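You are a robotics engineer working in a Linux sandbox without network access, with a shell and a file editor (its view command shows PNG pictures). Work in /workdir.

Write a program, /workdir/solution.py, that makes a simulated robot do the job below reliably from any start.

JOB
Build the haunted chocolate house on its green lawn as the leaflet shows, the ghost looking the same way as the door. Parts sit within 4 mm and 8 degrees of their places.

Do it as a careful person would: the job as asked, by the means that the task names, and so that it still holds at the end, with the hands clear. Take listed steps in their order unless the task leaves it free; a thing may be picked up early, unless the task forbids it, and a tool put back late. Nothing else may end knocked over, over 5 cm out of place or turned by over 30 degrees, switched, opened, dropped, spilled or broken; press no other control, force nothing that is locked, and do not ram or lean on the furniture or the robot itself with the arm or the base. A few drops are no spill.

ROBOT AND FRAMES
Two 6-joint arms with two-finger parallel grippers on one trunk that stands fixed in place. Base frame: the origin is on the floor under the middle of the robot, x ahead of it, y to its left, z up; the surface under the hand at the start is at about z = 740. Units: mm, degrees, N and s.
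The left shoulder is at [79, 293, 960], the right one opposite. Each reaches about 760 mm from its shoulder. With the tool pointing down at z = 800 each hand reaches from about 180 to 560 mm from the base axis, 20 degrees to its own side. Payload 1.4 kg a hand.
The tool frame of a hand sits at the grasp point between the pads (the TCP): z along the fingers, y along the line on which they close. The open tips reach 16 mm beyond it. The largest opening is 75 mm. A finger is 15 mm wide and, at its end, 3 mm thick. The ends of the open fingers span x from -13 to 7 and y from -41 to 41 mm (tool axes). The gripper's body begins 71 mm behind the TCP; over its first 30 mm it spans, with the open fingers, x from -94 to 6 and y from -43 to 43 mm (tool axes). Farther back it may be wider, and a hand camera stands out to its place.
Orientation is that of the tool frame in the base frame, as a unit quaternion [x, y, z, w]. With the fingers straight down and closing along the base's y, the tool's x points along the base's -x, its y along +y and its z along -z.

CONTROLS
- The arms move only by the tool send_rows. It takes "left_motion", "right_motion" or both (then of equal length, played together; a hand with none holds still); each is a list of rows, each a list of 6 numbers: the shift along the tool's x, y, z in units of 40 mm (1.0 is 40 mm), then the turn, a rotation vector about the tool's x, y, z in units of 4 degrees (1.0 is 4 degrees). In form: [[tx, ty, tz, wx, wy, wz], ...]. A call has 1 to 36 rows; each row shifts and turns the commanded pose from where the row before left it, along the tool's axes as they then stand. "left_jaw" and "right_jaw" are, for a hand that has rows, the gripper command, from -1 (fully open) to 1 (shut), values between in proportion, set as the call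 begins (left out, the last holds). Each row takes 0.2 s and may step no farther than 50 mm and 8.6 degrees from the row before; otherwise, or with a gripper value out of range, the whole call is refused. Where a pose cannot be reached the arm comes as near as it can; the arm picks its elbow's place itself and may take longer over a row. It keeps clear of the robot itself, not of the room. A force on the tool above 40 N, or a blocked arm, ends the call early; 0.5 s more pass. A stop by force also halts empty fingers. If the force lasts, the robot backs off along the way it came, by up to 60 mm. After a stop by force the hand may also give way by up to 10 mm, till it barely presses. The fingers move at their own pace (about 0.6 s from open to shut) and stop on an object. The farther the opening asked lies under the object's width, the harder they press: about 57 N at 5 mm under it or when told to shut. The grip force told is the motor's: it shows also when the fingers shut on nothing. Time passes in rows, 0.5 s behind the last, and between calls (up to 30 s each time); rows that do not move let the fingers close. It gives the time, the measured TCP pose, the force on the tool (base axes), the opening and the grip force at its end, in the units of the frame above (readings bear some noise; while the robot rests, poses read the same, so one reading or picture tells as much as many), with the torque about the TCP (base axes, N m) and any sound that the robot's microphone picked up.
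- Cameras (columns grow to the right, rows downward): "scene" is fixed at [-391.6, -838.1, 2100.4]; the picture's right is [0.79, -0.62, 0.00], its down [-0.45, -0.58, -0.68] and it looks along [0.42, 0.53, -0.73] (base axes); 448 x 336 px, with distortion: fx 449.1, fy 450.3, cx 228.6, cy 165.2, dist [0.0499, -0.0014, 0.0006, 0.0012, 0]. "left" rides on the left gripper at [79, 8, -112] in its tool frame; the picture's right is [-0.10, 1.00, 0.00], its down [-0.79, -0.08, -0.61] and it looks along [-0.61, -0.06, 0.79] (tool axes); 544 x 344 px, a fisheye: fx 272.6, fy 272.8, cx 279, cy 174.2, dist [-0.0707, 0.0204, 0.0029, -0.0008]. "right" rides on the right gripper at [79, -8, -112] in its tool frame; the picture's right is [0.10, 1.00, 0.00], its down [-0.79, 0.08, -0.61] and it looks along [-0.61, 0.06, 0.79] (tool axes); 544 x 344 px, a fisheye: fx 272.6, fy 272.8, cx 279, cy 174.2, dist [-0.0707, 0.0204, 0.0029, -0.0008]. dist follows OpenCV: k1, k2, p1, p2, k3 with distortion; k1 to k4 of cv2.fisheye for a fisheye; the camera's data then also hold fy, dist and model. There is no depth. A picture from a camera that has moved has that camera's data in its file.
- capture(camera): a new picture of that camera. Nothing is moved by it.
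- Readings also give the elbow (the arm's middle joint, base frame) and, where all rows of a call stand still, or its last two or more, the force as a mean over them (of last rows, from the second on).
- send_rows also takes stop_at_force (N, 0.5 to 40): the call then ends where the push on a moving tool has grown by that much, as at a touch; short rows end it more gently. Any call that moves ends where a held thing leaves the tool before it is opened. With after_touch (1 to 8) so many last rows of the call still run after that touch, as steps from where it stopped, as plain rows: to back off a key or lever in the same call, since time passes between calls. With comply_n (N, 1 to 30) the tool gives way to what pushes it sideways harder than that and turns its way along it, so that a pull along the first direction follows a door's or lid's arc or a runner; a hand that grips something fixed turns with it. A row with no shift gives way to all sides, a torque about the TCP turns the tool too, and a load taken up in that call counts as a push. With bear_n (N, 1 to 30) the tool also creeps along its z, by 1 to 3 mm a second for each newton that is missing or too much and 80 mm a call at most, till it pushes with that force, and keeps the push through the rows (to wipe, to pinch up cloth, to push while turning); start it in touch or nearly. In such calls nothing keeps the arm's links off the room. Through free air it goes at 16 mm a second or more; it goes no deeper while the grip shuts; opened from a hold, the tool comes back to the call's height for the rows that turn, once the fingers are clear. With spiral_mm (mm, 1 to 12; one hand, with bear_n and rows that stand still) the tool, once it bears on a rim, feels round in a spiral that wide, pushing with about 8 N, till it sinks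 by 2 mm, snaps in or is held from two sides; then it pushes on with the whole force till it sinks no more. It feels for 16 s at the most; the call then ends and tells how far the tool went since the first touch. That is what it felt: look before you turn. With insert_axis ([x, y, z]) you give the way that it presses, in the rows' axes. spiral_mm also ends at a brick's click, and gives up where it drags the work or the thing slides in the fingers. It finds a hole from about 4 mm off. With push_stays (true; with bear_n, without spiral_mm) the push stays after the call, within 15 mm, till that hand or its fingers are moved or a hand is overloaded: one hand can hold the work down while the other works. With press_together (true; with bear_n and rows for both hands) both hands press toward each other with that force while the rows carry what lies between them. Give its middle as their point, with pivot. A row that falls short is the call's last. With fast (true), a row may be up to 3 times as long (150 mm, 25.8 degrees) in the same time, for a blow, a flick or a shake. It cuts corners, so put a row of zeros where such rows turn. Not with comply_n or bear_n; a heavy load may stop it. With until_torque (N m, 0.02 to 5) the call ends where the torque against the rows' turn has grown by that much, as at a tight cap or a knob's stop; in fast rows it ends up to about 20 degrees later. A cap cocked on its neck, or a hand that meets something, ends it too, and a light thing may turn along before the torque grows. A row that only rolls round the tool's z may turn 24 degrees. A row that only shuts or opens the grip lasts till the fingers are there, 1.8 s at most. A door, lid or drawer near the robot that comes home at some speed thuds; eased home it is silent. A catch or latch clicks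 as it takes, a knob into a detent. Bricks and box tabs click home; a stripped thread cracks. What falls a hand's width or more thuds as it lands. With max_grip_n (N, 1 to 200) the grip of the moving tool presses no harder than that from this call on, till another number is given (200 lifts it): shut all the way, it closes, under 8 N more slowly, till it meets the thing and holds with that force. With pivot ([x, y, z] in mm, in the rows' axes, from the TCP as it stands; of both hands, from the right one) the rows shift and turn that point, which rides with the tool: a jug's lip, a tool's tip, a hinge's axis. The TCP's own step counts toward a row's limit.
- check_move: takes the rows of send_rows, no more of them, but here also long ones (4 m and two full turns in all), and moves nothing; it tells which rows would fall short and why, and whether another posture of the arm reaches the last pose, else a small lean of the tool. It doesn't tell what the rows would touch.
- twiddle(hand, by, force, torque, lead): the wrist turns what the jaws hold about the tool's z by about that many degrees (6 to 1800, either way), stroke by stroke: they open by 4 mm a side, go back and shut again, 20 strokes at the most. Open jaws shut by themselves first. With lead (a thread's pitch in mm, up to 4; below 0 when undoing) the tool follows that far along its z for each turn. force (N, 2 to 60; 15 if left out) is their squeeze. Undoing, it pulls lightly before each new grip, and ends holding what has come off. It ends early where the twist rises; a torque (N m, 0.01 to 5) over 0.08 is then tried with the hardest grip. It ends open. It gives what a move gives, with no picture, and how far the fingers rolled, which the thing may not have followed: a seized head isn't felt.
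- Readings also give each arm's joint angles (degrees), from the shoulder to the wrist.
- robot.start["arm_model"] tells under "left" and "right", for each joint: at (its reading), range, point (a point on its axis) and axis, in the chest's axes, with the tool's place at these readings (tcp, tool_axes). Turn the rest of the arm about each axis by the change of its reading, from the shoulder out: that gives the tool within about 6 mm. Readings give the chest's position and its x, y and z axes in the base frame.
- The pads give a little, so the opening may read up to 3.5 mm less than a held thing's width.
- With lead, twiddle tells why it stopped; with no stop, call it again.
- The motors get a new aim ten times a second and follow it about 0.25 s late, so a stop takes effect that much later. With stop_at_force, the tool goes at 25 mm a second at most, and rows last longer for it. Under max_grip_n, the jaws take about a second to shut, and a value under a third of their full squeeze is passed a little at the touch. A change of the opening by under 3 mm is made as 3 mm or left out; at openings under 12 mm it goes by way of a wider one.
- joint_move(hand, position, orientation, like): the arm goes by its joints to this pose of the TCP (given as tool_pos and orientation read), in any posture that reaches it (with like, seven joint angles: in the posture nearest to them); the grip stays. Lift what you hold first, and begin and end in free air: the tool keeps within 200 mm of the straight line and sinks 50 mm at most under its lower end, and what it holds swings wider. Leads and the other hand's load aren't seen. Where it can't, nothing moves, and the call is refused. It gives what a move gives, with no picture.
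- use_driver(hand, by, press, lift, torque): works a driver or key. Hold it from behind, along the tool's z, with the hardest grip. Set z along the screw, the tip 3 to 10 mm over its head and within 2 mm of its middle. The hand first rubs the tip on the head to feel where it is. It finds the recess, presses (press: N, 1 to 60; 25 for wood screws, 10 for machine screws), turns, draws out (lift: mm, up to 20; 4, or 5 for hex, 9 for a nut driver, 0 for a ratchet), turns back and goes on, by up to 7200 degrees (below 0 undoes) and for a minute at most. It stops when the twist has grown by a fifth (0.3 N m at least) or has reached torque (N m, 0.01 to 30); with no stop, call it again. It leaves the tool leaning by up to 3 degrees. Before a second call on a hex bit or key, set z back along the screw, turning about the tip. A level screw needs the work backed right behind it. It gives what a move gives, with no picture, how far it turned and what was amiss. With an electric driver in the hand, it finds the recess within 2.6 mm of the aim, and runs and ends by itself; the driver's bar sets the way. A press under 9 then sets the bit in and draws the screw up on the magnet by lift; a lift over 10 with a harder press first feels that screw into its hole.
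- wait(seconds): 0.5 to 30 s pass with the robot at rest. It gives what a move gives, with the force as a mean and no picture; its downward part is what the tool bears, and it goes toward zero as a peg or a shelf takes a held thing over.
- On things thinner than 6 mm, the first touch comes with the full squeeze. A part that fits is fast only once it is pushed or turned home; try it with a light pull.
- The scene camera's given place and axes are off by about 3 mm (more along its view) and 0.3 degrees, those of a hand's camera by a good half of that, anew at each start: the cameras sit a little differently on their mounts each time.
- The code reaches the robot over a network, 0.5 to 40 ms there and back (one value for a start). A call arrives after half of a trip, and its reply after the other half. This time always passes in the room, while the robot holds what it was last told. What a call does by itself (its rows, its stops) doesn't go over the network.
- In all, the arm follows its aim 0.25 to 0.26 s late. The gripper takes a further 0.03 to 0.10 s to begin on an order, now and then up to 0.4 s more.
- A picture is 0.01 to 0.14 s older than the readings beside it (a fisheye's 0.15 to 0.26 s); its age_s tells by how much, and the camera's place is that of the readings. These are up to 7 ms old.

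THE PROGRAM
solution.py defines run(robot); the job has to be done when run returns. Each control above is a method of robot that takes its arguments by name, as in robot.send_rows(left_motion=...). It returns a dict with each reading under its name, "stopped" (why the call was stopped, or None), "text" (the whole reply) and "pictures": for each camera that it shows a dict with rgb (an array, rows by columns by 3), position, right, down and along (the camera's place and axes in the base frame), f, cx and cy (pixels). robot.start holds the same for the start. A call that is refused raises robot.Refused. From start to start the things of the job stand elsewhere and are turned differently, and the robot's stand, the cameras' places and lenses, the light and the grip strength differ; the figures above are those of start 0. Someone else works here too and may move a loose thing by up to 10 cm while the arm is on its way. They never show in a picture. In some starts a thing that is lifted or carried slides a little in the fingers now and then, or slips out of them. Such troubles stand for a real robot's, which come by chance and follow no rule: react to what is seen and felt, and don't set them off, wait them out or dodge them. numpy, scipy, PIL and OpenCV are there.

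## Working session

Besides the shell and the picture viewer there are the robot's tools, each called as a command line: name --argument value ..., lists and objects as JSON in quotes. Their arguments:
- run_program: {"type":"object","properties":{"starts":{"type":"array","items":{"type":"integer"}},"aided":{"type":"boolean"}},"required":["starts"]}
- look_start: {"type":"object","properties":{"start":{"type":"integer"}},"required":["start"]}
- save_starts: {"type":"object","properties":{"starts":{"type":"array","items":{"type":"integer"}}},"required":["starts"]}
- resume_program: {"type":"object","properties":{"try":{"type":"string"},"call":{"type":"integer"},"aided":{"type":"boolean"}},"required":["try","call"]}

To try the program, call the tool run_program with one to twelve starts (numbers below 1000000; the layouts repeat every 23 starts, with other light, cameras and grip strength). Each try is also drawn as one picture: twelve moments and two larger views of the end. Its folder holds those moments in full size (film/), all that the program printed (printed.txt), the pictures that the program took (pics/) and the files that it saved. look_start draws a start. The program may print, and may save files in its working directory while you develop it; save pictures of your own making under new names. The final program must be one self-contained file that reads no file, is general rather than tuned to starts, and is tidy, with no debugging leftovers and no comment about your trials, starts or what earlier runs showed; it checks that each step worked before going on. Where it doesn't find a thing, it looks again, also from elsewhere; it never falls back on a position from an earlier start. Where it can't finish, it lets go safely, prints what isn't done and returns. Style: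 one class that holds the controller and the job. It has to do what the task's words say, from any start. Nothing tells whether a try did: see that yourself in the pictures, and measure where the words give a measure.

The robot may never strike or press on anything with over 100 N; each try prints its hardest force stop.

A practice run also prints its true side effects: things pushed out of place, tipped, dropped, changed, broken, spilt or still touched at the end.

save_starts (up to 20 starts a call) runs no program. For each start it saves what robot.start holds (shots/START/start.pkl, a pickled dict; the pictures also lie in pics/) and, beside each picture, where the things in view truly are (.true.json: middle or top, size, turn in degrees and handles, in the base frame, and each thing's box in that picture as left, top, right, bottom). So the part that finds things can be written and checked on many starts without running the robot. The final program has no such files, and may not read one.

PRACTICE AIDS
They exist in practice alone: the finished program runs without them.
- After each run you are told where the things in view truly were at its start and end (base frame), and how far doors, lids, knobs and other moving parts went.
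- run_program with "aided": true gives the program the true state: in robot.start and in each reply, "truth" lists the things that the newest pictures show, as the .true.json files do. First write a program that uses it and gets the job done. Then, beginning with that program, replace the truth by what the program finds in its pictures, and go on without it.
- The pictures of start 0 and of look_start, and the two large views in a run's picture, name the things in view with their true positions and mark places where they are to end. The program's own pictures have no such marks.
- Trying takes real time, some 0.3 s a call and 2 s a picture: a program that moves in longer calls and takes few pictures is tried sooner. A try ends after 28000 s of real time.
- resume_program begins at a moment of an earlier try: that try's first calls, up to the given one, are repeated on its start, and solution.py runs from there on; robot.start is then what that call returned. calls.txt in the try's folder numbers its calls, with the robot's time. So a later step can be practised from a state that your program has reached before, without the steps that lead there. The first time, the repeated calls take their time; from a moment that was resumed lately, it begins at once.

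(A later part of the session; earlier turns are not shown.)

```bash
cd /workdir && sed -n 321,630p src/p4.py
```

```text
        def press(steps, home=()):
            """Goes through steps of the low end, then of the whole part from its seat. Returns the part's pose from there."""
            poses = [self.site(base, seat) @ as_pose(step) @ np.linalg.inv(thing.pose) for step in home]
            rows = [*(postures(end, steps) if steps else ()), *(self.joints_for(arm, pose) for pose in poses)]
            self.play(arm, rows + rows[-1:], pressing=True)
            self.nudged(base)
            self.look_holding(arm)
            return between(self.site(base, seat), self.place(thing))

        down, aside, jams = np.array([0, 0, -1, 0, 0, 0]), 0.0, np.zeros(2)
        for _ in range(5):
            rooms = self.dip_room(arm, thing, self.site(base, seat), self.present_grasp(arm))
            if rooms.max() < -1:
                break
            choice = np.argmax(rooms.clip(max=6) + rooms / 100 - jams)
            end = choices[choice]
            self.lead(arm, lambda: ends(end, [(-2.5, aside, 4, lean)])[0], (1.5, 0.8, 1.8), end)
            pose = press([(-2.5, aside + wag, height, lean) for wag, height in DIP_STEPS])
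            _, across, height = between(end, pose @ end)[:3, 3] - [0, 0, depth]
            if height < -2:
                pose = press([(along, aside, -4, lean) for along in (-1, 0.5, 2, 3)]
                             + [(3, aside, -4, tilt) for tilt in np.linspace(lean, 0, 5)[1:]]
                             + [(2, aside, -6, 0), (1, aside, -8, 0)], [0 * down, 3 * down])
                for push, lowest, highest in ((4, 0.8, depth), (7, 1.5, depth - 3), (10, 1.8, depth - 3)):
                    if lowest < pose[2, 3] < highest:
                        pose = press([], WIGGLE + push * down)
                if pose[2, 3] < 2.5 and length(pose[:2, 3]) < 3.5:
                    return
                jams[choice] += 1
            else:
                aside = np.clip(aside - 0.5 * across, -1.5, 1.5)
            self.relax(arm)
            self.slide(arm, shift(z=np.clip(depth + 8 - pose[2, 3], 8, 18)) @ self.place(arm.tool), 0.15)
            self.nudged(base)
            self.look_holding(arm)
        raise RuntimeError(f'the {thing.kind} did not go in')

    def set_down(self, arm, base, seat):
        """Lowers the held thing onto the table or, the roof, to just over the gables: pressed, it would slide on them."""
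        for height, tolerance in ((RISE, 4), (4, (1.5, 0.8, 2.5)), (0.8, (1.5, 1.3, 1))) if base else ((RISE, 4), (4, 3)):
            self.lead(arm, lambda: shift(z=height) @ self.site(base, seat), tolerance)
        if not base:
            self.slide(arm, shift(z=-2) @ seat @ np.linalg.inv(arm.held.pose), 0.1, pressing=True)

    def let_go(self, arm, base=None, seat=None):
        thing = arm.held
        gap, _ = self.opening(arm, thing, self.place(thing), self.present_grasp(arm))
        self.attempt(self.relax, arm)
        self.attempt(self.play, arm, [self.posture(arm)], gap, True)
        if not arm.held:
            return
        self.hand_over(thing, base)
        arm.held = None
        if thing.kind in FOOT and base:
            turned = as_step(between(seat, thing.pose))[5] * (thing.kind in ROUND)
            self.reset(thing, base, seat @ turn(Z, turned), spread(0.4, 0.4, 0.8, 2, 0.7, 0.5))
        elif base:
            self.reset(thing, base, seat @ shift(y=between(seat, thing.pose)[1, 3]), spread(0.6, 1.5, 0.5, 0.4, 1, 0.4))
        elif self.upright(thing):
            self.suppose(thing, on_table(thing.pose), 3.0)
        else:
            self.loosen(thing, self.slack(thing))
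        self.leave(arm)
        if base:
            self.inspect([thing], self.watcher and self.look(self.watcher))
        else:
            self.look(arm)

    # ------------------------------------------------------------ the job

    @staticmethod
    def alike(thing, pose):
        """All poses in which a thing looks as it does in this one."""
        step = {'door gable': 360, 'ghost': 360}.get(thing.kind, 15 if thing.kind in ROUND else 180)
        return pose @ turn(Z, np.arange(0, 360, step))

    def seats(self, part):
        """All poses on its base in which a part stands right."""
        facing = FACINGS[part.face.argmax()] if part.kind == 'ghost' else 0
        return self.alike(part, shift(*part.spot[:3]) @ turn(Z, part.spot[3] - facing))

    def goals(self, part):
        return self.place(part.base) @ self.seats(part)

    def seated(self, part):
        for seat in self.seats(part) if part.parent is part.base else ():
            miss = between(seat, part.pose)
            turned = as_step(miss)[3:] * [1, 1, part.kind not in ROUND or part.kind == 'ghost']
            moved = np.maximum(apply(miss, part.shape.middle)[0] - part.shape.middle, (-FAR, -FAR, -1))
            if length(moved) < 3.2 and length(turned) < 5.5:
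                return True
        return False

    def stands(self, thing):
        """Poses on the table with free room for a thing and the fingers."""
        headings = range(0, {'ghost': 360, 'door gable': 360}.get(thing.kind, 1 if thing.kind in ROUND else 180), 30)
        poses = np.array([shift(x, y, TABLE) @ turn(Z, heading)
                          for x in range(240, 601, 40) for y in range(-400, 481, 40) for heading in headings])
        return poses[self.table_room(thing, poses, (1, 0.7, 0.35)) > 30]

    def hand_on(self, thing, limit=np.inf):
        """Sets a part down on the table where a hand can take it on to its place within a cost. Returns whether it did."""
        goals = self.goals(thing)
        stands, costs = self.stands(thing), [grasp.cost for grasp in thing.grasps]
        resting = self.strain(thing, stands)
        there = (resting + self.strain(thing, [self.place(thing)], costs)).min(1)
        ranks = there + (resting + self.strain(thing, goals[:1], self.grasp_costs(thing, goals[0]))).reshape(len(stands), 2, -1).min(2).T
        best = sorted((rank[k], k) for rank in ranks for k in np.argsort(rank)[:6] if rank[k] < HOPELESS)
        for stand in stands[[k for _, k in best]]:
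            onward = self.plan(thing, [stand], goals, 6)
            if onward and onward.cost > limit:
                break
            plan = onward and self.plan(thing, [self.place(thing)], self.alike(thing, stand))
            if plan:
                self.take(plan)
                self.put(plan.arm, None, self.alike(thing, stand))
                return True
        return False

    def put(self, arm, base, seats):
        """Puts the held thing on one of these seats; failing that upright on the table, or there as it hangs."""
        thing, seat = arm.held, self.carry(arm, base, seats)
        hanging = DOWN @ thing.pose
        low = apply(hanging, thing.shape.corners)[:, 2].min()
        for attitude in np.eye(4), shift(*-apply(hanging, thing.shape.middle)[0, :2], -low) @ hanging:
            if seat is None:
                base, stands = None, self.alike(thing, self.stands(thing)[:, None]).reshape(-1, 4, 4) @ attitude
                rooms = joint_room(self.joints_for(arm, stands @ np.linalg.inv(thing.pose)))
                seat = self.carry(arm, None, stands[np.argsort(-rooms)[:60:2]])
        if seat is not None:
            (self.insert if base and thing.kind in FOOT else self.set_down)(arm, base, seat)
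            self.let_go(arm, base, seat)
        elif not self.pass_over(arm):
            raise RuntimeError(f'there is no place for the {thing.kind}')

    def drag(self, tray, path):
        """Slides a tray along as much of a path as one hand can, by the web between two holes. Returns whether it did."""
        for count in sorted({int(np.ceil(share * len(path))) for share in (1, 0.8, 0.6, 0.45, 0.3)} - {1}, reverse=True):
            plan = self.plan(tray, path[:count - 1], path[count - 1:count], 5)
            if plan:
                arm = plan.arm
                self.take(plan)
                if tray is self.block:
                    self.mind_block()
                tools = path[:count] @ np.linalg.inv(tray.pose)
                tools[:, 2, 3] = self.place(arm.tool)[2, 3] + 1
                postures = np.vstack([self.posture(arm), self.joints_for(arm, tools[1:])])
                try:
                    lag = self.play(arm, self.paced(arm, postures, 0.3), pressing=True)
                    if length(lag[:3]) > 5:
                        self.slide(arm, shift(*tools[-1, :3, :3] @ -lag[:3] * [1, 1, 0]) @ tools[-1], 0.3, pressing=True)
                finally:
                    if arm.held:
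                        self.let_go(arm)
                return True
        tray.attempts += len(path) > 1
        return False

    def shift_lawn(self, staying=-DRAG_COST):
        """Drags the lawn if the steps left are much easier elsewhere. Returns whether it did."""
        blocks = np.array([shift(-pull) @ self.block.pose for pull in (0, 50, 100)])

        def cost_at(lawns):
            apart = [distances([(self.block.shape, block)], apply(lawns, rim(self.lawn.shape) + [0, 0, 9])).min(1) for block in blocks]
            return (self.effort(lawns, blocks) + [0, DRAG_COST, DRAG_COST + 0.5] + HOPELESS * (np.transpose(apart) < [0, 12, 12])).min(1)

        return self.drag(self.lawn, self.drag_path(self.lawn, cost_at, staying))

    def mind_block(self):
        """Notes where the block stands before the hands first move it."""
        if self.block_home is None:
            self.block_home = self.place(self.block)

    def draw_block_near(self):
        """Drags the block to where the gables are within reach. Returns whether it did."""
        return self.drag(self.block, self.drag_path(self.block, lambda blocks: self.effort([self.lawn.pose], blocks)[0]))

    def put_block_back(self):
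        """Drags the block back if it stands far from where it stood. Returns whether it did."""
        def away(poses):
            return length(apply(poses, rim(self.block.shape)) - apply(self.block_home, rim(self.block.shape))).mean(-1)

        return (self.block_home is not None and away(self.block.pose) > 30
                and self.drag(self.block, self.drag_path(self.block, lambda blocks: away(blocks) / 4)))

    def fetch_early(self):
        """Brings a loose part nearer if the house would later bar the way to it. Returns whether it did."""
        memory, barred = self.remember(), None
        for part in self.parts:
            if part.parent is None and part.pose is not None and not part.attempts:
                barred = barred if self.plan(part, [part.pose], [part.pose], 6) else part
            part.parent, part.pose = part.base, self.seats(part)[0]
        self.restore(memory)
        if barred:
            barred.attempts += 1
        return barred and self.known(barred.base) and self.hand_on(barred)

    def ease(self, part, cost):
        """Moves the block, the lawn or a part itself so that its step costs less. Returns whether it did."""
        if part.kind in LOOSE:
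            eased = self.hand_on(part, cost - HANDING_ON)
        else:
            eased = (part.parent is self.block and self.draw_block_near() or self.shift_lawn()
                     or self.hand_on(part, cost - 2 * HANDING_ON))
        return eased or cost == np.inf and self.shift_lawn(HOPELESS)

    def pass_on(self, arm):
        """Goes on with a part that a hand still holds. One that the other hand keeps missing is laid back."""
        part = arm.held
        if part.misses >= 2 and part.origin:
            self.put(arm, None, [self.place(part.origin[0]) @ part.origin[1]])
        elif not (arm.grasp.pinch and self.pass_over(arm)):
            unsure = part.kind == 'ghost' and part.face.max() < 0.5
            self.put(arm, part.base, [] if unsure else self.seats(part))

    def recover(self, part, plan):
        """Picks up a fallen part, by the given plan if there is no pinch, or else pushes it into the open."""
        plan = self.rescue(part) or plan
        if plan:
            self.take(plan)
            part.face = np.zeros(len(FACINGS))
            return
        plan = self.freeing(part)
        if not plan:
            part.misses += 1
            raise RuntimeError(f'no hand can pick up the {part.kind}')
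        self.shove(plan)

    def advance(self, part):
        """Does the next move that brings a part nearer to its place."""
        arm = self.holder()
        for thing in (self.lawn,) if arm else (self.lawn, part if self.astray(part) else self.root(part)):
            if (thing.pose is None or thing.missed or self.astray(thing)) and not self.find(thing):
                part.attempts += 5
                raise RuntimeError(f'the {thing.kind} is not to be seen')
        if arm:
            return self.pass_on(arm)
        for thing in self.things:
            if thing.parent is None and thing.missed:
                self.find(thing)
        for cover in self.parts:
            if cover.kind == COVERS.get(part.kind) and cover.parent is cover.base and part.parent is part.base:
                return self.hand_on(cover)
        upright, bare = self.upright(part), len(self.family(self.lawn)) == 1
        if upright and bare and (self.shift_lawn() or self.fetch_early()):
            return
        if upright and 'gable' not in part.kind and self.put_block_back():
            return
        if part.kind == 'ghost' and upright:
            self.find_face(part)
        plan = (upright or part.kind != 'ghost') and self.plan(part, [self.place(part)], self.goals(part))
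        cost = plan.cost if plan else np.inf
        if not upright and cost > AWKWARD + 4:
            self.recover(part, plan)
        elif not (upright and cost > AWKWARD and self.ease(part, cost)):
            if not plan:
                raise RuntimeError(f'no hand can bring the {part.kind} to its place')
            self.take(plan)
            self.put(plan.arm, part.base, self.seats(part))

    def parts_left(self):
        return [part for part in self.parts if not self.seated(part)]

    def check_house(self):
        """Measures the finished house anew: every part, and the way that the ghost looks."""
        ghost = next(part for part in self.parts if part.kind == 'ghost')
        for part in self.parts:
            self.loosen(part, self.slack(part) / 25)
        self.inspect(self.parts)
        if ghost.parent is ghost.base:
            ghost.face *= 0.3 / max(ghost.face.max(), 0.3)
            self.find_face(ghost)

    def attempt(self, action, *arguments):
        """Does something that may go wrong; then the hands stop pressing. Returns whether it went well."""
        try:
            action(*arguments)
            return True
        except (RuntimeError, ValueError, self.robot.Refused) as trouble:
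            print('Trouble:', trouble)
        for arm in self.arms.values():
            if length(between(arm.command, self.read_tool(arm.hand))[:3, 3]) > 6 and action != self.relax:
                self.attempt(self.relax, arm)
        return False

    def clear_hands(self):
        """Sets down what the hands still hold and takes them out of the way."""
        for arm in self.arms.values():
            if arm.held:
                self.put(arm, None, [])
        for arm in sorted(self.arms.values(), key=lambda arm: arm is not self.watcher):
            self.park(arm)

    def build(self):
        self.attempt(self.survey)
        for _ in range(3):
            while self.parts_left() and self.parts_left()[0].attempts < ATTEMPTS:
                part = self.parts_left()[0]
                part.attempts += 1
                self.attempt(self.advance, part)
            if self.parts_left() or self.attempt(self.check_house) and not self.parts_left():
                break
        any(self.attempt(self.clear_hands) for _ in range(3))
        if self.parts_left():
            print('Not done:', ', '.join(part.kind for part in self.parts_left()))


def run(robot):
    Builder(robot).build()
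```

```bash
cd /workdir && cat cr.py; export OMP_NUM_THREADS=1 OPENBLAS_NUM_THREADS=1; python cr.py 029 030 2>&1 | tail -40; cat fr.py; grep -h "final" runs/030_start70/log.txt | tail -14
```

```text
# roof creep: cr.py PREFIX...
import pickle,sys,glob,re,numpy as np
for run in sorted(sum((glob.glob(f'runs/{p}*') for p in sys.argv[1:]),[])):
    L=open(run+'/log.txt').read();m=re.search(r'\[(\d+) [\d.]+\] PLACED roof',L)
    if not m: continue
    stop=re.search(r'\[(\d+) [\d.]+\] TAKE roof',L[m.end():]);stop=int(stop[1]) if stop else 1e9
    log=pickle.load(open(run+'/calls.pkl','rb'));lawn=None;S=[];G={};t=0
    for c in log:
        if c[1]!='capture': t=c[3].get('t',t);continue
        T=c[3].get('truth') or []
        lawn=next((t for t in T if 'lawn' in t['name']),lawn)
        if not int(m[1])-8<=c[0]<=stop: continue
        y=np.radians(lawn['yaw']);R=np.array([[np.cos(y),np.sin(y)],[-np.sin(y),np.cos(y)]])
        for e in T:
            p=R@(np.array(e['centre'][:2])-lawn['centre'][:2])
            if 'roof' in e['name'] and e['foot_top_z'][0]<807.5: S.append((t,p[1]-22,(e['yaw']-lawn['yaw']+90)%180-90))
            if 'gable' in e['name']: G.setdefault(e['name'][0],[]).append((p[1]-(63 if 'moon' in e['name'] else -19),p[0]+25,e['tilt']))
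    S=np.array(S);k=np.polyfit(S[:,0],S[:,1],1)[0]
    print(run[5:].replace('_start','/'),'y %.1f -> %.1f'%(S[:3,1].mean(),S[-3:,1].mean()),'%.1f/500s'%(500*k),'yaw %.1f'%S[:,2].mean(),*[f'{n} {np.mean(v,0).round(1)}'.replace('  ',' ') for n,v in sorted(G.items())])
030/55 y 2.8 -> 1.7 -0.6/500s yaw 0.0 d [0.6 0.1 0. ] m [0.7 0.6 0. ]
030/56 y 0.7 -> 0.7 -0.0/500s yaw 0.0 d [0.3 0.2 0. ] m [-0.3 0.2 0. ]
030/58 y -1.7 -> -2.7 -0.7/500s yaw 0.0 d [-0.2 -0.3 0. ] m [-1.1 -0.4 0. ]
030/61 y -0.7 -> -0.7 -0.0/500s yaw 1.0 d [0.2 0.2 0. ] m [ 0.4 -0.5 0. ]
030/63 y -0.8 -> -0.6 0.6/500s yaw 0.2 d [0. 0.9 0.1] m [-0.5 0.1 0. ]
030/64 y -1.1 -> -0.9 0.1/500s yaw 0.0 d [-0.2 -0.1 0. ] m [-0.4 -0.4 0. ]
030/66 y 0.1 -> 0.1 -0.0/500s yaw 0.0 d [-0.5 -0.4 0. ] m [-0.6 0.6 0. ]
030/68 y -0.9 -> -0.9 -0.0/500s yaw 0.0 d [-0.2 -0.6 0. ] m [ 1.1 -0.3 0. ]
030/69 y -1.1 -> -0.6 1.5/500s yaw 0.0 d [0.1 1.3 0. ] m [-0.8 0.4 0. ]
030/70 y 0.2 -> -11.7 -10.1/500s yaw 1.0 d [-0.5 -0.2 0. ] m [-0.9 -1.3 0. ]
030/71 y -1.4 -> -1.4 -0.0/500s yaw 1.0 d [-0.4 0.3 0. ] m [-0.4 -1.1 0. ]
# final estimates against truth: fr.py PREFIX...
import pickle,sys,glob,re,numpy as np
out=[]
for run in sorted(sum((glob.glob(f'runs/{p}*') for p in sys.argv[1:]),[])):
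    L=open(run+'/log.txt').read();log=pickle.load(open(run+'/calls.pkl','rb'))
    for m in re.finditer(r'\[ *(\d+) +[\d.]+\] final roof \[(.*?)\]',L):
        est=float(m[2].split()[1]);lawn=None;ys=[]
        for c in log:
            if c[1]!='capture' or c[0]>int(m[1]): continue
            T=c[3].get('truth') or []
            lawn=next((t for t in T if 'lawn' in t['name']),lawn)
            y=np.radians(lawn['yaw']) if lawn else 0;R=np.array([[np.cos(y),np.sin(y)],[-np.sin(y),np.cos(y)]])
            ys+=[(R@(np.array(e['centre'][:2])-lawn['centre'][:2]))[1]-22 for e in T if 'roof' in e['name'] and lawn]
        out.append('%s %.1f/%.1f'%(run[-2:],est,ys[-1]))
print('; '.join(out))
[673 956.1]   final tombstone [ 0.5 -0.1  0.7 -0.5  0.4 -0.3] True
[673 956.1]   final pumpkin [-0.5 -0.   1.6 -0.  -0.2 -0.5] True
[673 956.1]   final ghost [ 0.2  0.3  1.1 -0.6 -0.  -0.1] True
[732 1034.5]   final side wall [-0.4 -0.2 -1.5  0.9 -0.3 -0.1] True
[732 1034.5]   final side wall [-0.4 -0.4 -0.2 -3.1  0.   0.2] True
[732 1034.5]   final moon gable [-0.4 -0.4 -0.3  0.  -0.4  0.3] True
[732 1034.5]   final door gable [-0.1  0.2  2.1 -0.2 -0.   0.5] True
[732 1034.5]   final roof [ 0.2  2.8 -0.   0.1 -0.1  0.1] True
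[732 1034.5]   final tower [ 1.  -0.5  0.2  0.4 -0.3 -0.1] True
[732 1034.5]   final spire [ 0.2  0.1 -0.5  0.5  0.9  0.1] True
[732 1034.5]   final tombstone [ 0.3 -0.2  0.6 -0.3  0.6  0.2] True
[732 1034.5]   final tombstone [ 0.3 -0.1  0.6 -0.6  0.4 -0.3] True
[732 1034.5]   final pumpkin [-0.5  0.1  1.7  0.5 -0.2 -0.5] True
[732 1034.5]   final ghost [-0.1  0.3  1.4 -0.6 -0.2  1. ] True
```

```bash
cd /workdir && cat src/dev.py | sed -n 1,231p | cut -c1-170 | head -120; ls runs | tail -30
```

```text
# ================================================================ development add-on
import pickle, time, traceback, os
np.set_printoptions(precision=1, suppress=True, linewidth=200)


_print = print
def print(*a, **k):
    if LOG: 
        with open('log.txt', 'a') as f: _print(*a, file=f)
    else: _print(*a, **k)
LOG = False


class Proxy:
    def __init__(s, robot, n=0):
        s.r, s.start, s.Refused, s.n, s.log, s.truth = robot, robot.start, robot.Refused, n, [], None

    def __getattr__(s, name):
        def call(**k):
            reply = getattr(s.r, name)(**k)
            s.n += 1
            s.truth = reply.get('truth', s.truth)
            s.log.append((s.n, name, k, {a: b for a, b in reply.items() if a != 'pictures'}))
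            return reply
        return call


def draw(view, scale=2):
    im = cv2.resize((255 * (view.rgb[:, :, ::-1] / 255.) ** .75).astype(np.uint8), None, fx=scale, fy=scale, interpolation=cv2.INTER_CUBIC)
    for line, m, q, left in getattr(view, 'fits', []):
        for u, n, mm, qq, l in zip(line.pixels, line.normals, m, q, left):
            p = ((u + (mm - l) * n + .5) * scale - .5)
            c = (0, 255, 0) if qq > .12 and abs(l) < 1 else (0, 255, 255) if qq > .12 else (0, 0, 255)
            cv2.circle(im, (int(round(p[0] * 4)), int(round(p[1] * 4))), 4, c, -1, cv2.LINE_AA, 2)
    return im


class Dev(Builder):
    def say(s, *a):
        print('[%d %.1f]' % (s.robot.n, s.reply['t']), *a, flush=True)

    def checkpoint(s, tag):
        state = {k: v for k, v in vars(s).items() if k not in ('robot', 'reply')}
        state['reply'] = {k: v for k, v in s.reply.items() if k != 'pictures'}
        shapes = [t.shape for t in s.things]
        for t in s.things: t.shape = None
        pickle.dump(state, open('ck%03d_%s.pkl' % (s.robot.n, tag), 'wb'))
        for t, shape in zip(s.things, shapes): t.shape = shape

    def resume(s, path):
        vars(s).update(pickle.load(open(path, 'rb')))
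        for t in s.things:
            t.shape = MODELS[t.kind]
            for k, v in dict(dropped=None, origin=None, misses=0, halts=0, doubt=1.0).items(): vars(t).setdefault(k, v)
            if len(t.face) != len(FACINGS): t.face = t.face.repeat(2)
        s.robot.n = int(os.path.basename(path)[2:].split('_')[0])

    def survey(s):
        if s.lawn.pose is None:
            super().survey()
            s.say('EDGE %.0f' % s.edge)
            s.checkpoint('survey')

    def play(s, arm, postures, gap=None, pressing=False, **options):
        try:
            lag = super().play(arm, postures, gap, pressing, **options)
        except RuntimeError:
            s.say('STOP', arm.hand, s.reply[arm.hand + '_contact_force'], s.reply[arm.hand + '_joint angles'], str(s.reply.get('stopped'))[:200])
            raise
        h = arm.hand
        s.say('  play', h[0], len(postures), 'gap %.1f' % arm.gap, 'lag', s.read_tool(h)[:3, :3] @ lag[:3], lag[3:], 'F', s.reply[h + '_contact_force'],
              [l for l in s.reply['text'].split('\n') if 'sound' in l.lower() or 'short' in l.lower() or 'heard' in l.lower()] or '')
        return lag

    def make_view(s, arm, picture):
        if s.robot.n: s.checkpoint('look')
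        return super().make_view(arm, picture)

    def look(s, arm, trusting=False):
        t = time.time()
        view = super().look(arm, trusting)
        cv2.imwrite('ov%03d.jpg' % s.robot.n, draw(view))
        s.say('  look', arm.hand[0], ' '.join('%s%s:%.0f/%d' % ('!' * bool(th.missed), th.kind[:4], 100 * th.support, th.shown) for th in s.things if th.shown and th.kind
        for hand in s.arms.values():
            th = hand.held
            if th:
                ok = getattr(s, 'aim', None) and s.known(s.aim[0])
                s.say('    in hand', as_step(th.pose @ hand.grasp.pose), *(['to seat', as_step(between(s.place(s.aim[0]) @ s.aim[1], s.place(th)))] if ok else []))
        return view

    def seek(s, thing, views):
        t, s.trusts = time.time(), []
        found = super().seek(thing, views)
        s.say('seek', thing.kind, ' '.join('%.2f' % v for v in s.trusts), found and as_step(thing.pose), '%.1fs' % (time.time() - t))
        return found

    def confirm(s, thing, views):
        support = super().confirm(thing, views)
        if len(views) > 1 or thing.dropped is None: s.trusts.append(support)
        return support

    def rescue(s, thing):
        t = time.time()
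        s.checkpoint('rescue')
        plan = super().rescue(thing)
        s.say('RESCUE', thing.kind, plan and plan.cost, '%.1fs' % (time.time() - t))
        return plan

    def shove(s, plan):
        s.say('SHOVE', plan.thing.kind, plan.arm.hand, plan.push, as_step(plan.start))
        return super().shove(plan)

    def find(s, thing):
        s.say('FIND', thing.kind, thing.missed, thing.misses, thing.dropped)
        return super().find(thing)

    def lies_shown(s, thing, views):
        out = super().lies_shown(thing, views)
027_start43
027_start44
027_start45
027_start46
027_start88
028_start47
028_start48
028_start49
028_start50
028_start51
028_start52
028_start53
028_start54
028_start59
028_start60
028_start62
028_start67
029_start62
030_start55
030_start56
030_start57
030_start58
030_start61
030_start63
030_start64
030_start66
030_start68
030_start69
030_start70
030_start71
```

```bash
cd /workdir && sed -i 's/\\\] final roof/\\] +final roof/' fr.py && python fr.py 027 028 030; sed -n 120,231p src/dev.py | cut -c1-200
```

```text
35 1.0/-1.9; 38 -0.2/0.3; 40 0.5/-0.9; 41 -2.1/-2.0; 43 -2.3/1.9; 45 -1.8/-1.6; 46 -0.3/0.3; 88 0.6/-0.3; 47 0.5/-0.5; 48 0.2/-0.4; 49 -0.4/1.0; 49 -0.4/1.0; 50 -5.0/-5.5; 50 0.5/0.9; 51 1.2/-1.5; 52 3.1/-4.4; 52 -1.0/0.7; 53 0.2/-1.3; 54 -2.0/1.5; 59 -0.2/0.3; 60 -1.2/-0.7; 55 -2.1/1.7; 56 0.7/0.7; 58 1.8/-2.7; 61 0.5/-0.7; 63 0.1/-0.6; 64 0.6/-0.9; 66 -0.6/0.1; 68 -0.5/-0.9; 69 0.8/-0.6; 70 11.7/-11.7; 70 2.8/-3.6; 71 1.1/-1.4
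        out = super().lies_shown(thing, views)
        s.scores = [g[0] for g in out]
        s.say('  colours', thing.kind, '%.2f' % s.scores[0], apply(out[0][1], thing.shape.middle)[0])
        return out

    def seek_fallen(s, thing, views):
        t, s.trusts = time.time(), []
        found = super().seek_fallen(thing, views)
        s.say('seek fallen', thing.kind, ' '.join('%.2f' % v for v in s.scores), '|', ' '.join('%.2f' % v for v in s.trusts),
              found and (apply(thing.pose, thing.shape.middle)[0], 'tilt %.0f' % np.degrees(np.arccos(thing.pose[2, 2].clip(-1, 1)))), '%.1fs' % (time.time() - t),
              [(t['centre'], t['tilt']) for t in s.robot.truth or [] if thing.kind in t['name']])
        return found

    def take(s, plan):
        g = plan.grasp.pose
        s.aim = None
        s.say('TAKE', plan.thing.kind, plan.arm.hand, 'lean %.0f' % (np.degrees(np.arccos(-g[2, 2])) * np.sign(g[2, 0])), g[:3, 3], 'w', plan.grasp.width, 'gap', plan.gap, 'pinch' * plan.grasp.pinch, 
        return super().take(plan)

    def advance(s, thing):
        if len(s.parts) - len(s.parts_left()) >= getattr(s, 'until', 99): raise SystemError('enough')
        s.checkpoint('advance')
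        super().advance(thing)
        if thing.parent is thing.base: s.tell_seat('PLACED', thing)

    def tell_seat(s, word, thing):
        seat = min(s.seats(thing), key=lambda seat: length(as_step(between(seat, thing.pose))[3:]))
        s.say(word, thing.kind, as_step(between(seat, thing.pose)), s.seated(thing))
        if word == 'PLACED': s.tell_truth(thing)

    def check_house(s):
        s.checkpoint('check')
        s.say('CHECK')
        super().check_house()
        for thing in s.parts:
            if thing.parent is thing.base: s.tell_seat('  final', thing)

    def attempt(s, action, *arguments):
        def logged(*a):
            try: action(*a)
            except (ValueError, s.robot.Refused): print(traceback.format_exc()); raise
        return super().attempt(action if action == s.relax else logged, *arguments)

    def tell_truth(s, thing):
        T = s.robot.truth or []
        for lawn in [t for t in T if 'lawn' in t['name']]:
            pose = shift(*lawn['centre'][:2], TABLE) @ turn(Z, lawn['yaw'])
            for t in T:
                if thing.kind in t['name']:
                    p = apply(np.linalg.inv(pose), np.array(t['centre'], float))[0]
                    if abs(p[0]) < 150 and abs(p[1]) < 110:
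                        s.say('   truth', t['name'], p, '%.1f' % ((t['yaw'] - lawn['yaw'] + 180) % 360 - 180), t['foot_top_z'])

    def drag(s, tray, path):
        if len(path) > 1:
            s.checkpoint('drag')
            s.say('DRAG', tray.kind, as_step(path[0])[[0, 1, 5]], '->', as_step(path[-1])[[0, 1, 5]], len(path))
        done = super().drag(tray, path)
        if len(path) > 1: s.say('DRAGGED', done, as_step(tray.pose), tray.missed)
        return done

    def watch(s, arm, goal, ways):
        s.checkpoint('watch')
        t = time.time()
        super().watch(arm, goal, ways)
        if s.watcher:
            d = s.place(s.watcher.camera)[:3, 3] - apply(goal, arm.held.shape.middle)[0]
            s.say('  watch from %.0f side %.2f up %.2f' % (length(d), abs(unit(d) @ (goal @ np.linalg.inv(arm.held.pose))[:3, 1]), unit(d)[2]), '%.1fs' % (time.time() - t))
        else: s.say('NO WATCHER')

    def inspect(s, parts, view=None):
        super().inspect(parts, view)
        s.say('  inspected', ' '.join('%s%s:%.0f/%d' % ('!' * bool(th.missed), th.kind[:4], 100 * th.support, th.shown) for th in parts))

    def calibrate(s, view):
        super().calibrate(view)
        s.say('camera', view.arm.hand, (view.arm.camera.pose @ np.linalg.inv(view.arm.mount))[:3, 3], '%.2f' % s.tips.support)

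    def insert(s, arm, base, seat):
        s.aim = base, seat
        s.checkpoint('insert')
        s.say('INSERT', arm.held.kind)
        return super().insert(arm, base, seat)

    def set_down(s, arm, base, seat):
        s.aim = base, seat
        s.checkpoint('setdown')
        s.say('SET DOWN', arm.held.kind)
        return super().set_down(arm, base, seat)


def main(b):
    b.build()


def run(robot):
    global LOG
    LOG = True
    proxy = Proxy(robot)
    if len(robot.start.get('pictures') or {}) < 2:
        proxy.start = pickle.load(open('/workdir/shots/19/start.pkl', 'rb'))
    b = Dev(proxy)
    b.reply = robot.start
    t = time.time()
    try:
        main(b)
    except SystemError:
        pass
    except Exception:
        print(traceback.format_exc())
    _print('real %.0f s, cpu %.0f s, sim %.0f s, left %d' % (time.time() - t, time.process_time(), b.reply['t'], len(b.parts_left())))
    pickle.dump(b.robot.log, open('calls.pkl', 'wb'))
```

```bash
cd /workdir && cp -r src old/src_c16 && cat > a.py <<'EOF'
from ed import F
f=F('p2')
f.sub("""            self.parts.append(part)

    # ---""","""            self.parts.append(part)
        self.roof, self.tower, self.ghost = (next(part for part in self.parts if part.kind == kind)
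                                             for kind in ('roof', 'tower', 'ghost'))

    # ---""")
f.sub("""JOLT = np.array([4, 4, 4, 1, 1, 1])
""","""JOLT = np.array([4, 4, 4, 1, 1, 1])
CREEP = np.array([0, 0.2, 0, 0, 0, 0])
""")
f=F('p3')
f.sub("""['pictures'][arm.hand])
        for thing in self.things:
            if thing is not self.leaflet""","""['pictures'][arm.hand])
        if self.roof.parent is self.lawn:
            self.loosen(self.roof, spread(*CREEP))
        for thing in self.things:
            if thing is not self.leaflet""")
f=F('p4')
f.sub("""    def seated(self, part):
""","""    def leeway(self, part):
        \"\"\"How far a part may stand off its seat. A roof that creeps along its ridge is put right after the last step.\"\"\"
        if part is not self.roof or self.tower.parent is not self.lawn:
            return 3.2
        return 2.4 if self.ghost.parent is self.lawn else 9.0

    def seated(self, part):
""")
f.sub("if length(moved) < 3.2 and","if length(moved) < self.leeway(part) and")
f.sub("""        ghost = next(part for part in self.parts if part.kind == 'ghost')
        for part in self.parts:
            self.loosen(part, self.slack(part) / 25)
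        self.inspect(self.parts)
        if ghost.parent is ghost.base:
            ghost.face *= 0.3 / max(ghost.face.max(), 0.3)
            self.find_face(ghost)
""","""        for part in self.parts:
            self.loosen(part, self.slack(part) / 25)
        self.inspect(self.parts)
        if self.ghost.parent is self.lawn:
            self.ghost.face *= 0.3 / max(self.ghost.face.max(), 0.3)
            self.find_face(self.ghost)
""")
f.sub("""        for _ in range(3):
            while self.parts_left()""","""        for _ in range(5):
            while self.parts_left()""")
EOF
python a.py; cat ed.py; grep -n "def resume" -A8 src/dev.py | head -12; cat pts.sh; cat res.sh
```

```text
class F:
    def __init__(s,name): s.f=f'/workdir/src/{name}.py' if '.' not in name else name;s.p=open(s.f).read()
    def sub(s,a,b):
        assert s.p.count(a)==1,(a,s.p.count(a));s.p=s.p.replace(a,b);open(s.f,'w').write(s.p);return s
    def cut(s,a,b,new):
        i=s.p.index(a);j=s.p.index(b,i);s.p=s.p[:i]+new+s.p[j:];open(s.f,'w').write(s.p);return s
52:    def resume(s, path):
53-        vars(s).update(pickle.load(open(path, 'rb')))
54-        for t in s.things:
55-            t.shape = MODELS[t.kind]
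56-            for k, v in dict(dropped=None, origin=None, misses=0, halts=0, doubt=1.0).items(): vars(t).setdefault(k, v)
57-            if len(t.face) != len(FACINGS): t.face = t.face.repeat(2)
58-        s.robot.n = int(os.path.basename(path)[2:].split('_')[0])
59-
60-    def survey(s):
#!/bin/bash
# noisy planning test, short output: pts.sh SEED
NOISE=$1 ./ptall.sh $(seq 0 22) 2>&1 | grep -v "Trouble: moved" | python3 -c "
import sys,re
for l in sys.stdin:
    if ' sim ' not in l: print(l.strip()[:200]);continue
    st=l.split()[1];late='DRAG lawn' in l.split('tomb')[0].split('spir')[-1] and 'spir' in l or 'DRAG lawn' in l[l.find('tomb'):]
    bad=[m for m in re.findall(r'\w+:\S+ c[\d.]+',l) if float(m.split('c')[-1])>11 or '-72' in m]
    takes=int(re.search(r'takes (\d+)',l)[1])
    if late or bad or takes>15 or 'FAILED' in l: print(st,'LATE'*late,'FAILED'*('FAILED' in l),takes,*bad,'|',l.split('|')[-1].strip())
"
#!/bin/bash
# ./res.sh RUN CKNAME [python statement run after resuming]
cd /workdir; ls runs/$1/$2* | head -3
f=$(ls /workdir/runs/$1/$2* | head -1)
printf 'def main(b):\n    b.resume("%s")\n    %s\n    b.build()\n' "$f" "${3:-pass}" > /tmp/xres.py
./build.sh dev /tmp/xres.py && python3 -c "import ast;ast.parse(open('solution.py').read())"
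```

```bash
cd /workdir && export OMP_NUM_THREADS=1 OPENBLAS_NUM_THREADS=1 && python - <<'EOF'
from ed import F
F('dev').sub("""        s.robot.n = int(os.path.basename(path)""","""        s.roof, s.tower, s.ghost = (next(p for p in s.parts if p.kind == k) for k in ('roof', 'tower', 'ghost'))
        s.robot.n = int(os.path.basename(path)""")
EOF
./build.sh dev && time ./pts.sh 7
```

```text
1   16 tomb:l-56/24 c11.2 | 
7   14 tomb:l+8/24 c12.9 | tom>roo3 tom>tom3
8   14 pump:r-48/24 c11.9 | tom>tom3 pum>roo4
9   11 tomb:l+40/24 c12.0 | tom>roo5
10 LATE  14 | law>roo4 law>tom6 gho>pum4
11   17 lawn:l-32/5 c11.3 | gho>tow6
13   16 | pum>doo4 pum>roo3
14   15 tomb:l+8/24 c12.1 | tom>roo3 tom>tom3
16 LATE  14 ghos:r-56/24 c11.6 | law>doo4 law>roo-3 law>tow-19
18 LATE  16 | law>roo-2 law>tow-19
19 LATE  12 | law>tow-2 tom>tom5 pum>roo5
21   17 | tom>tom5 pum>doo-2 pum>tom1 pum>roo4
22   12 tomb:l-8/24 c11.5 | tom>roo4
real	5m45.837s
user	10m55.311s
sys	0m11.966s
```

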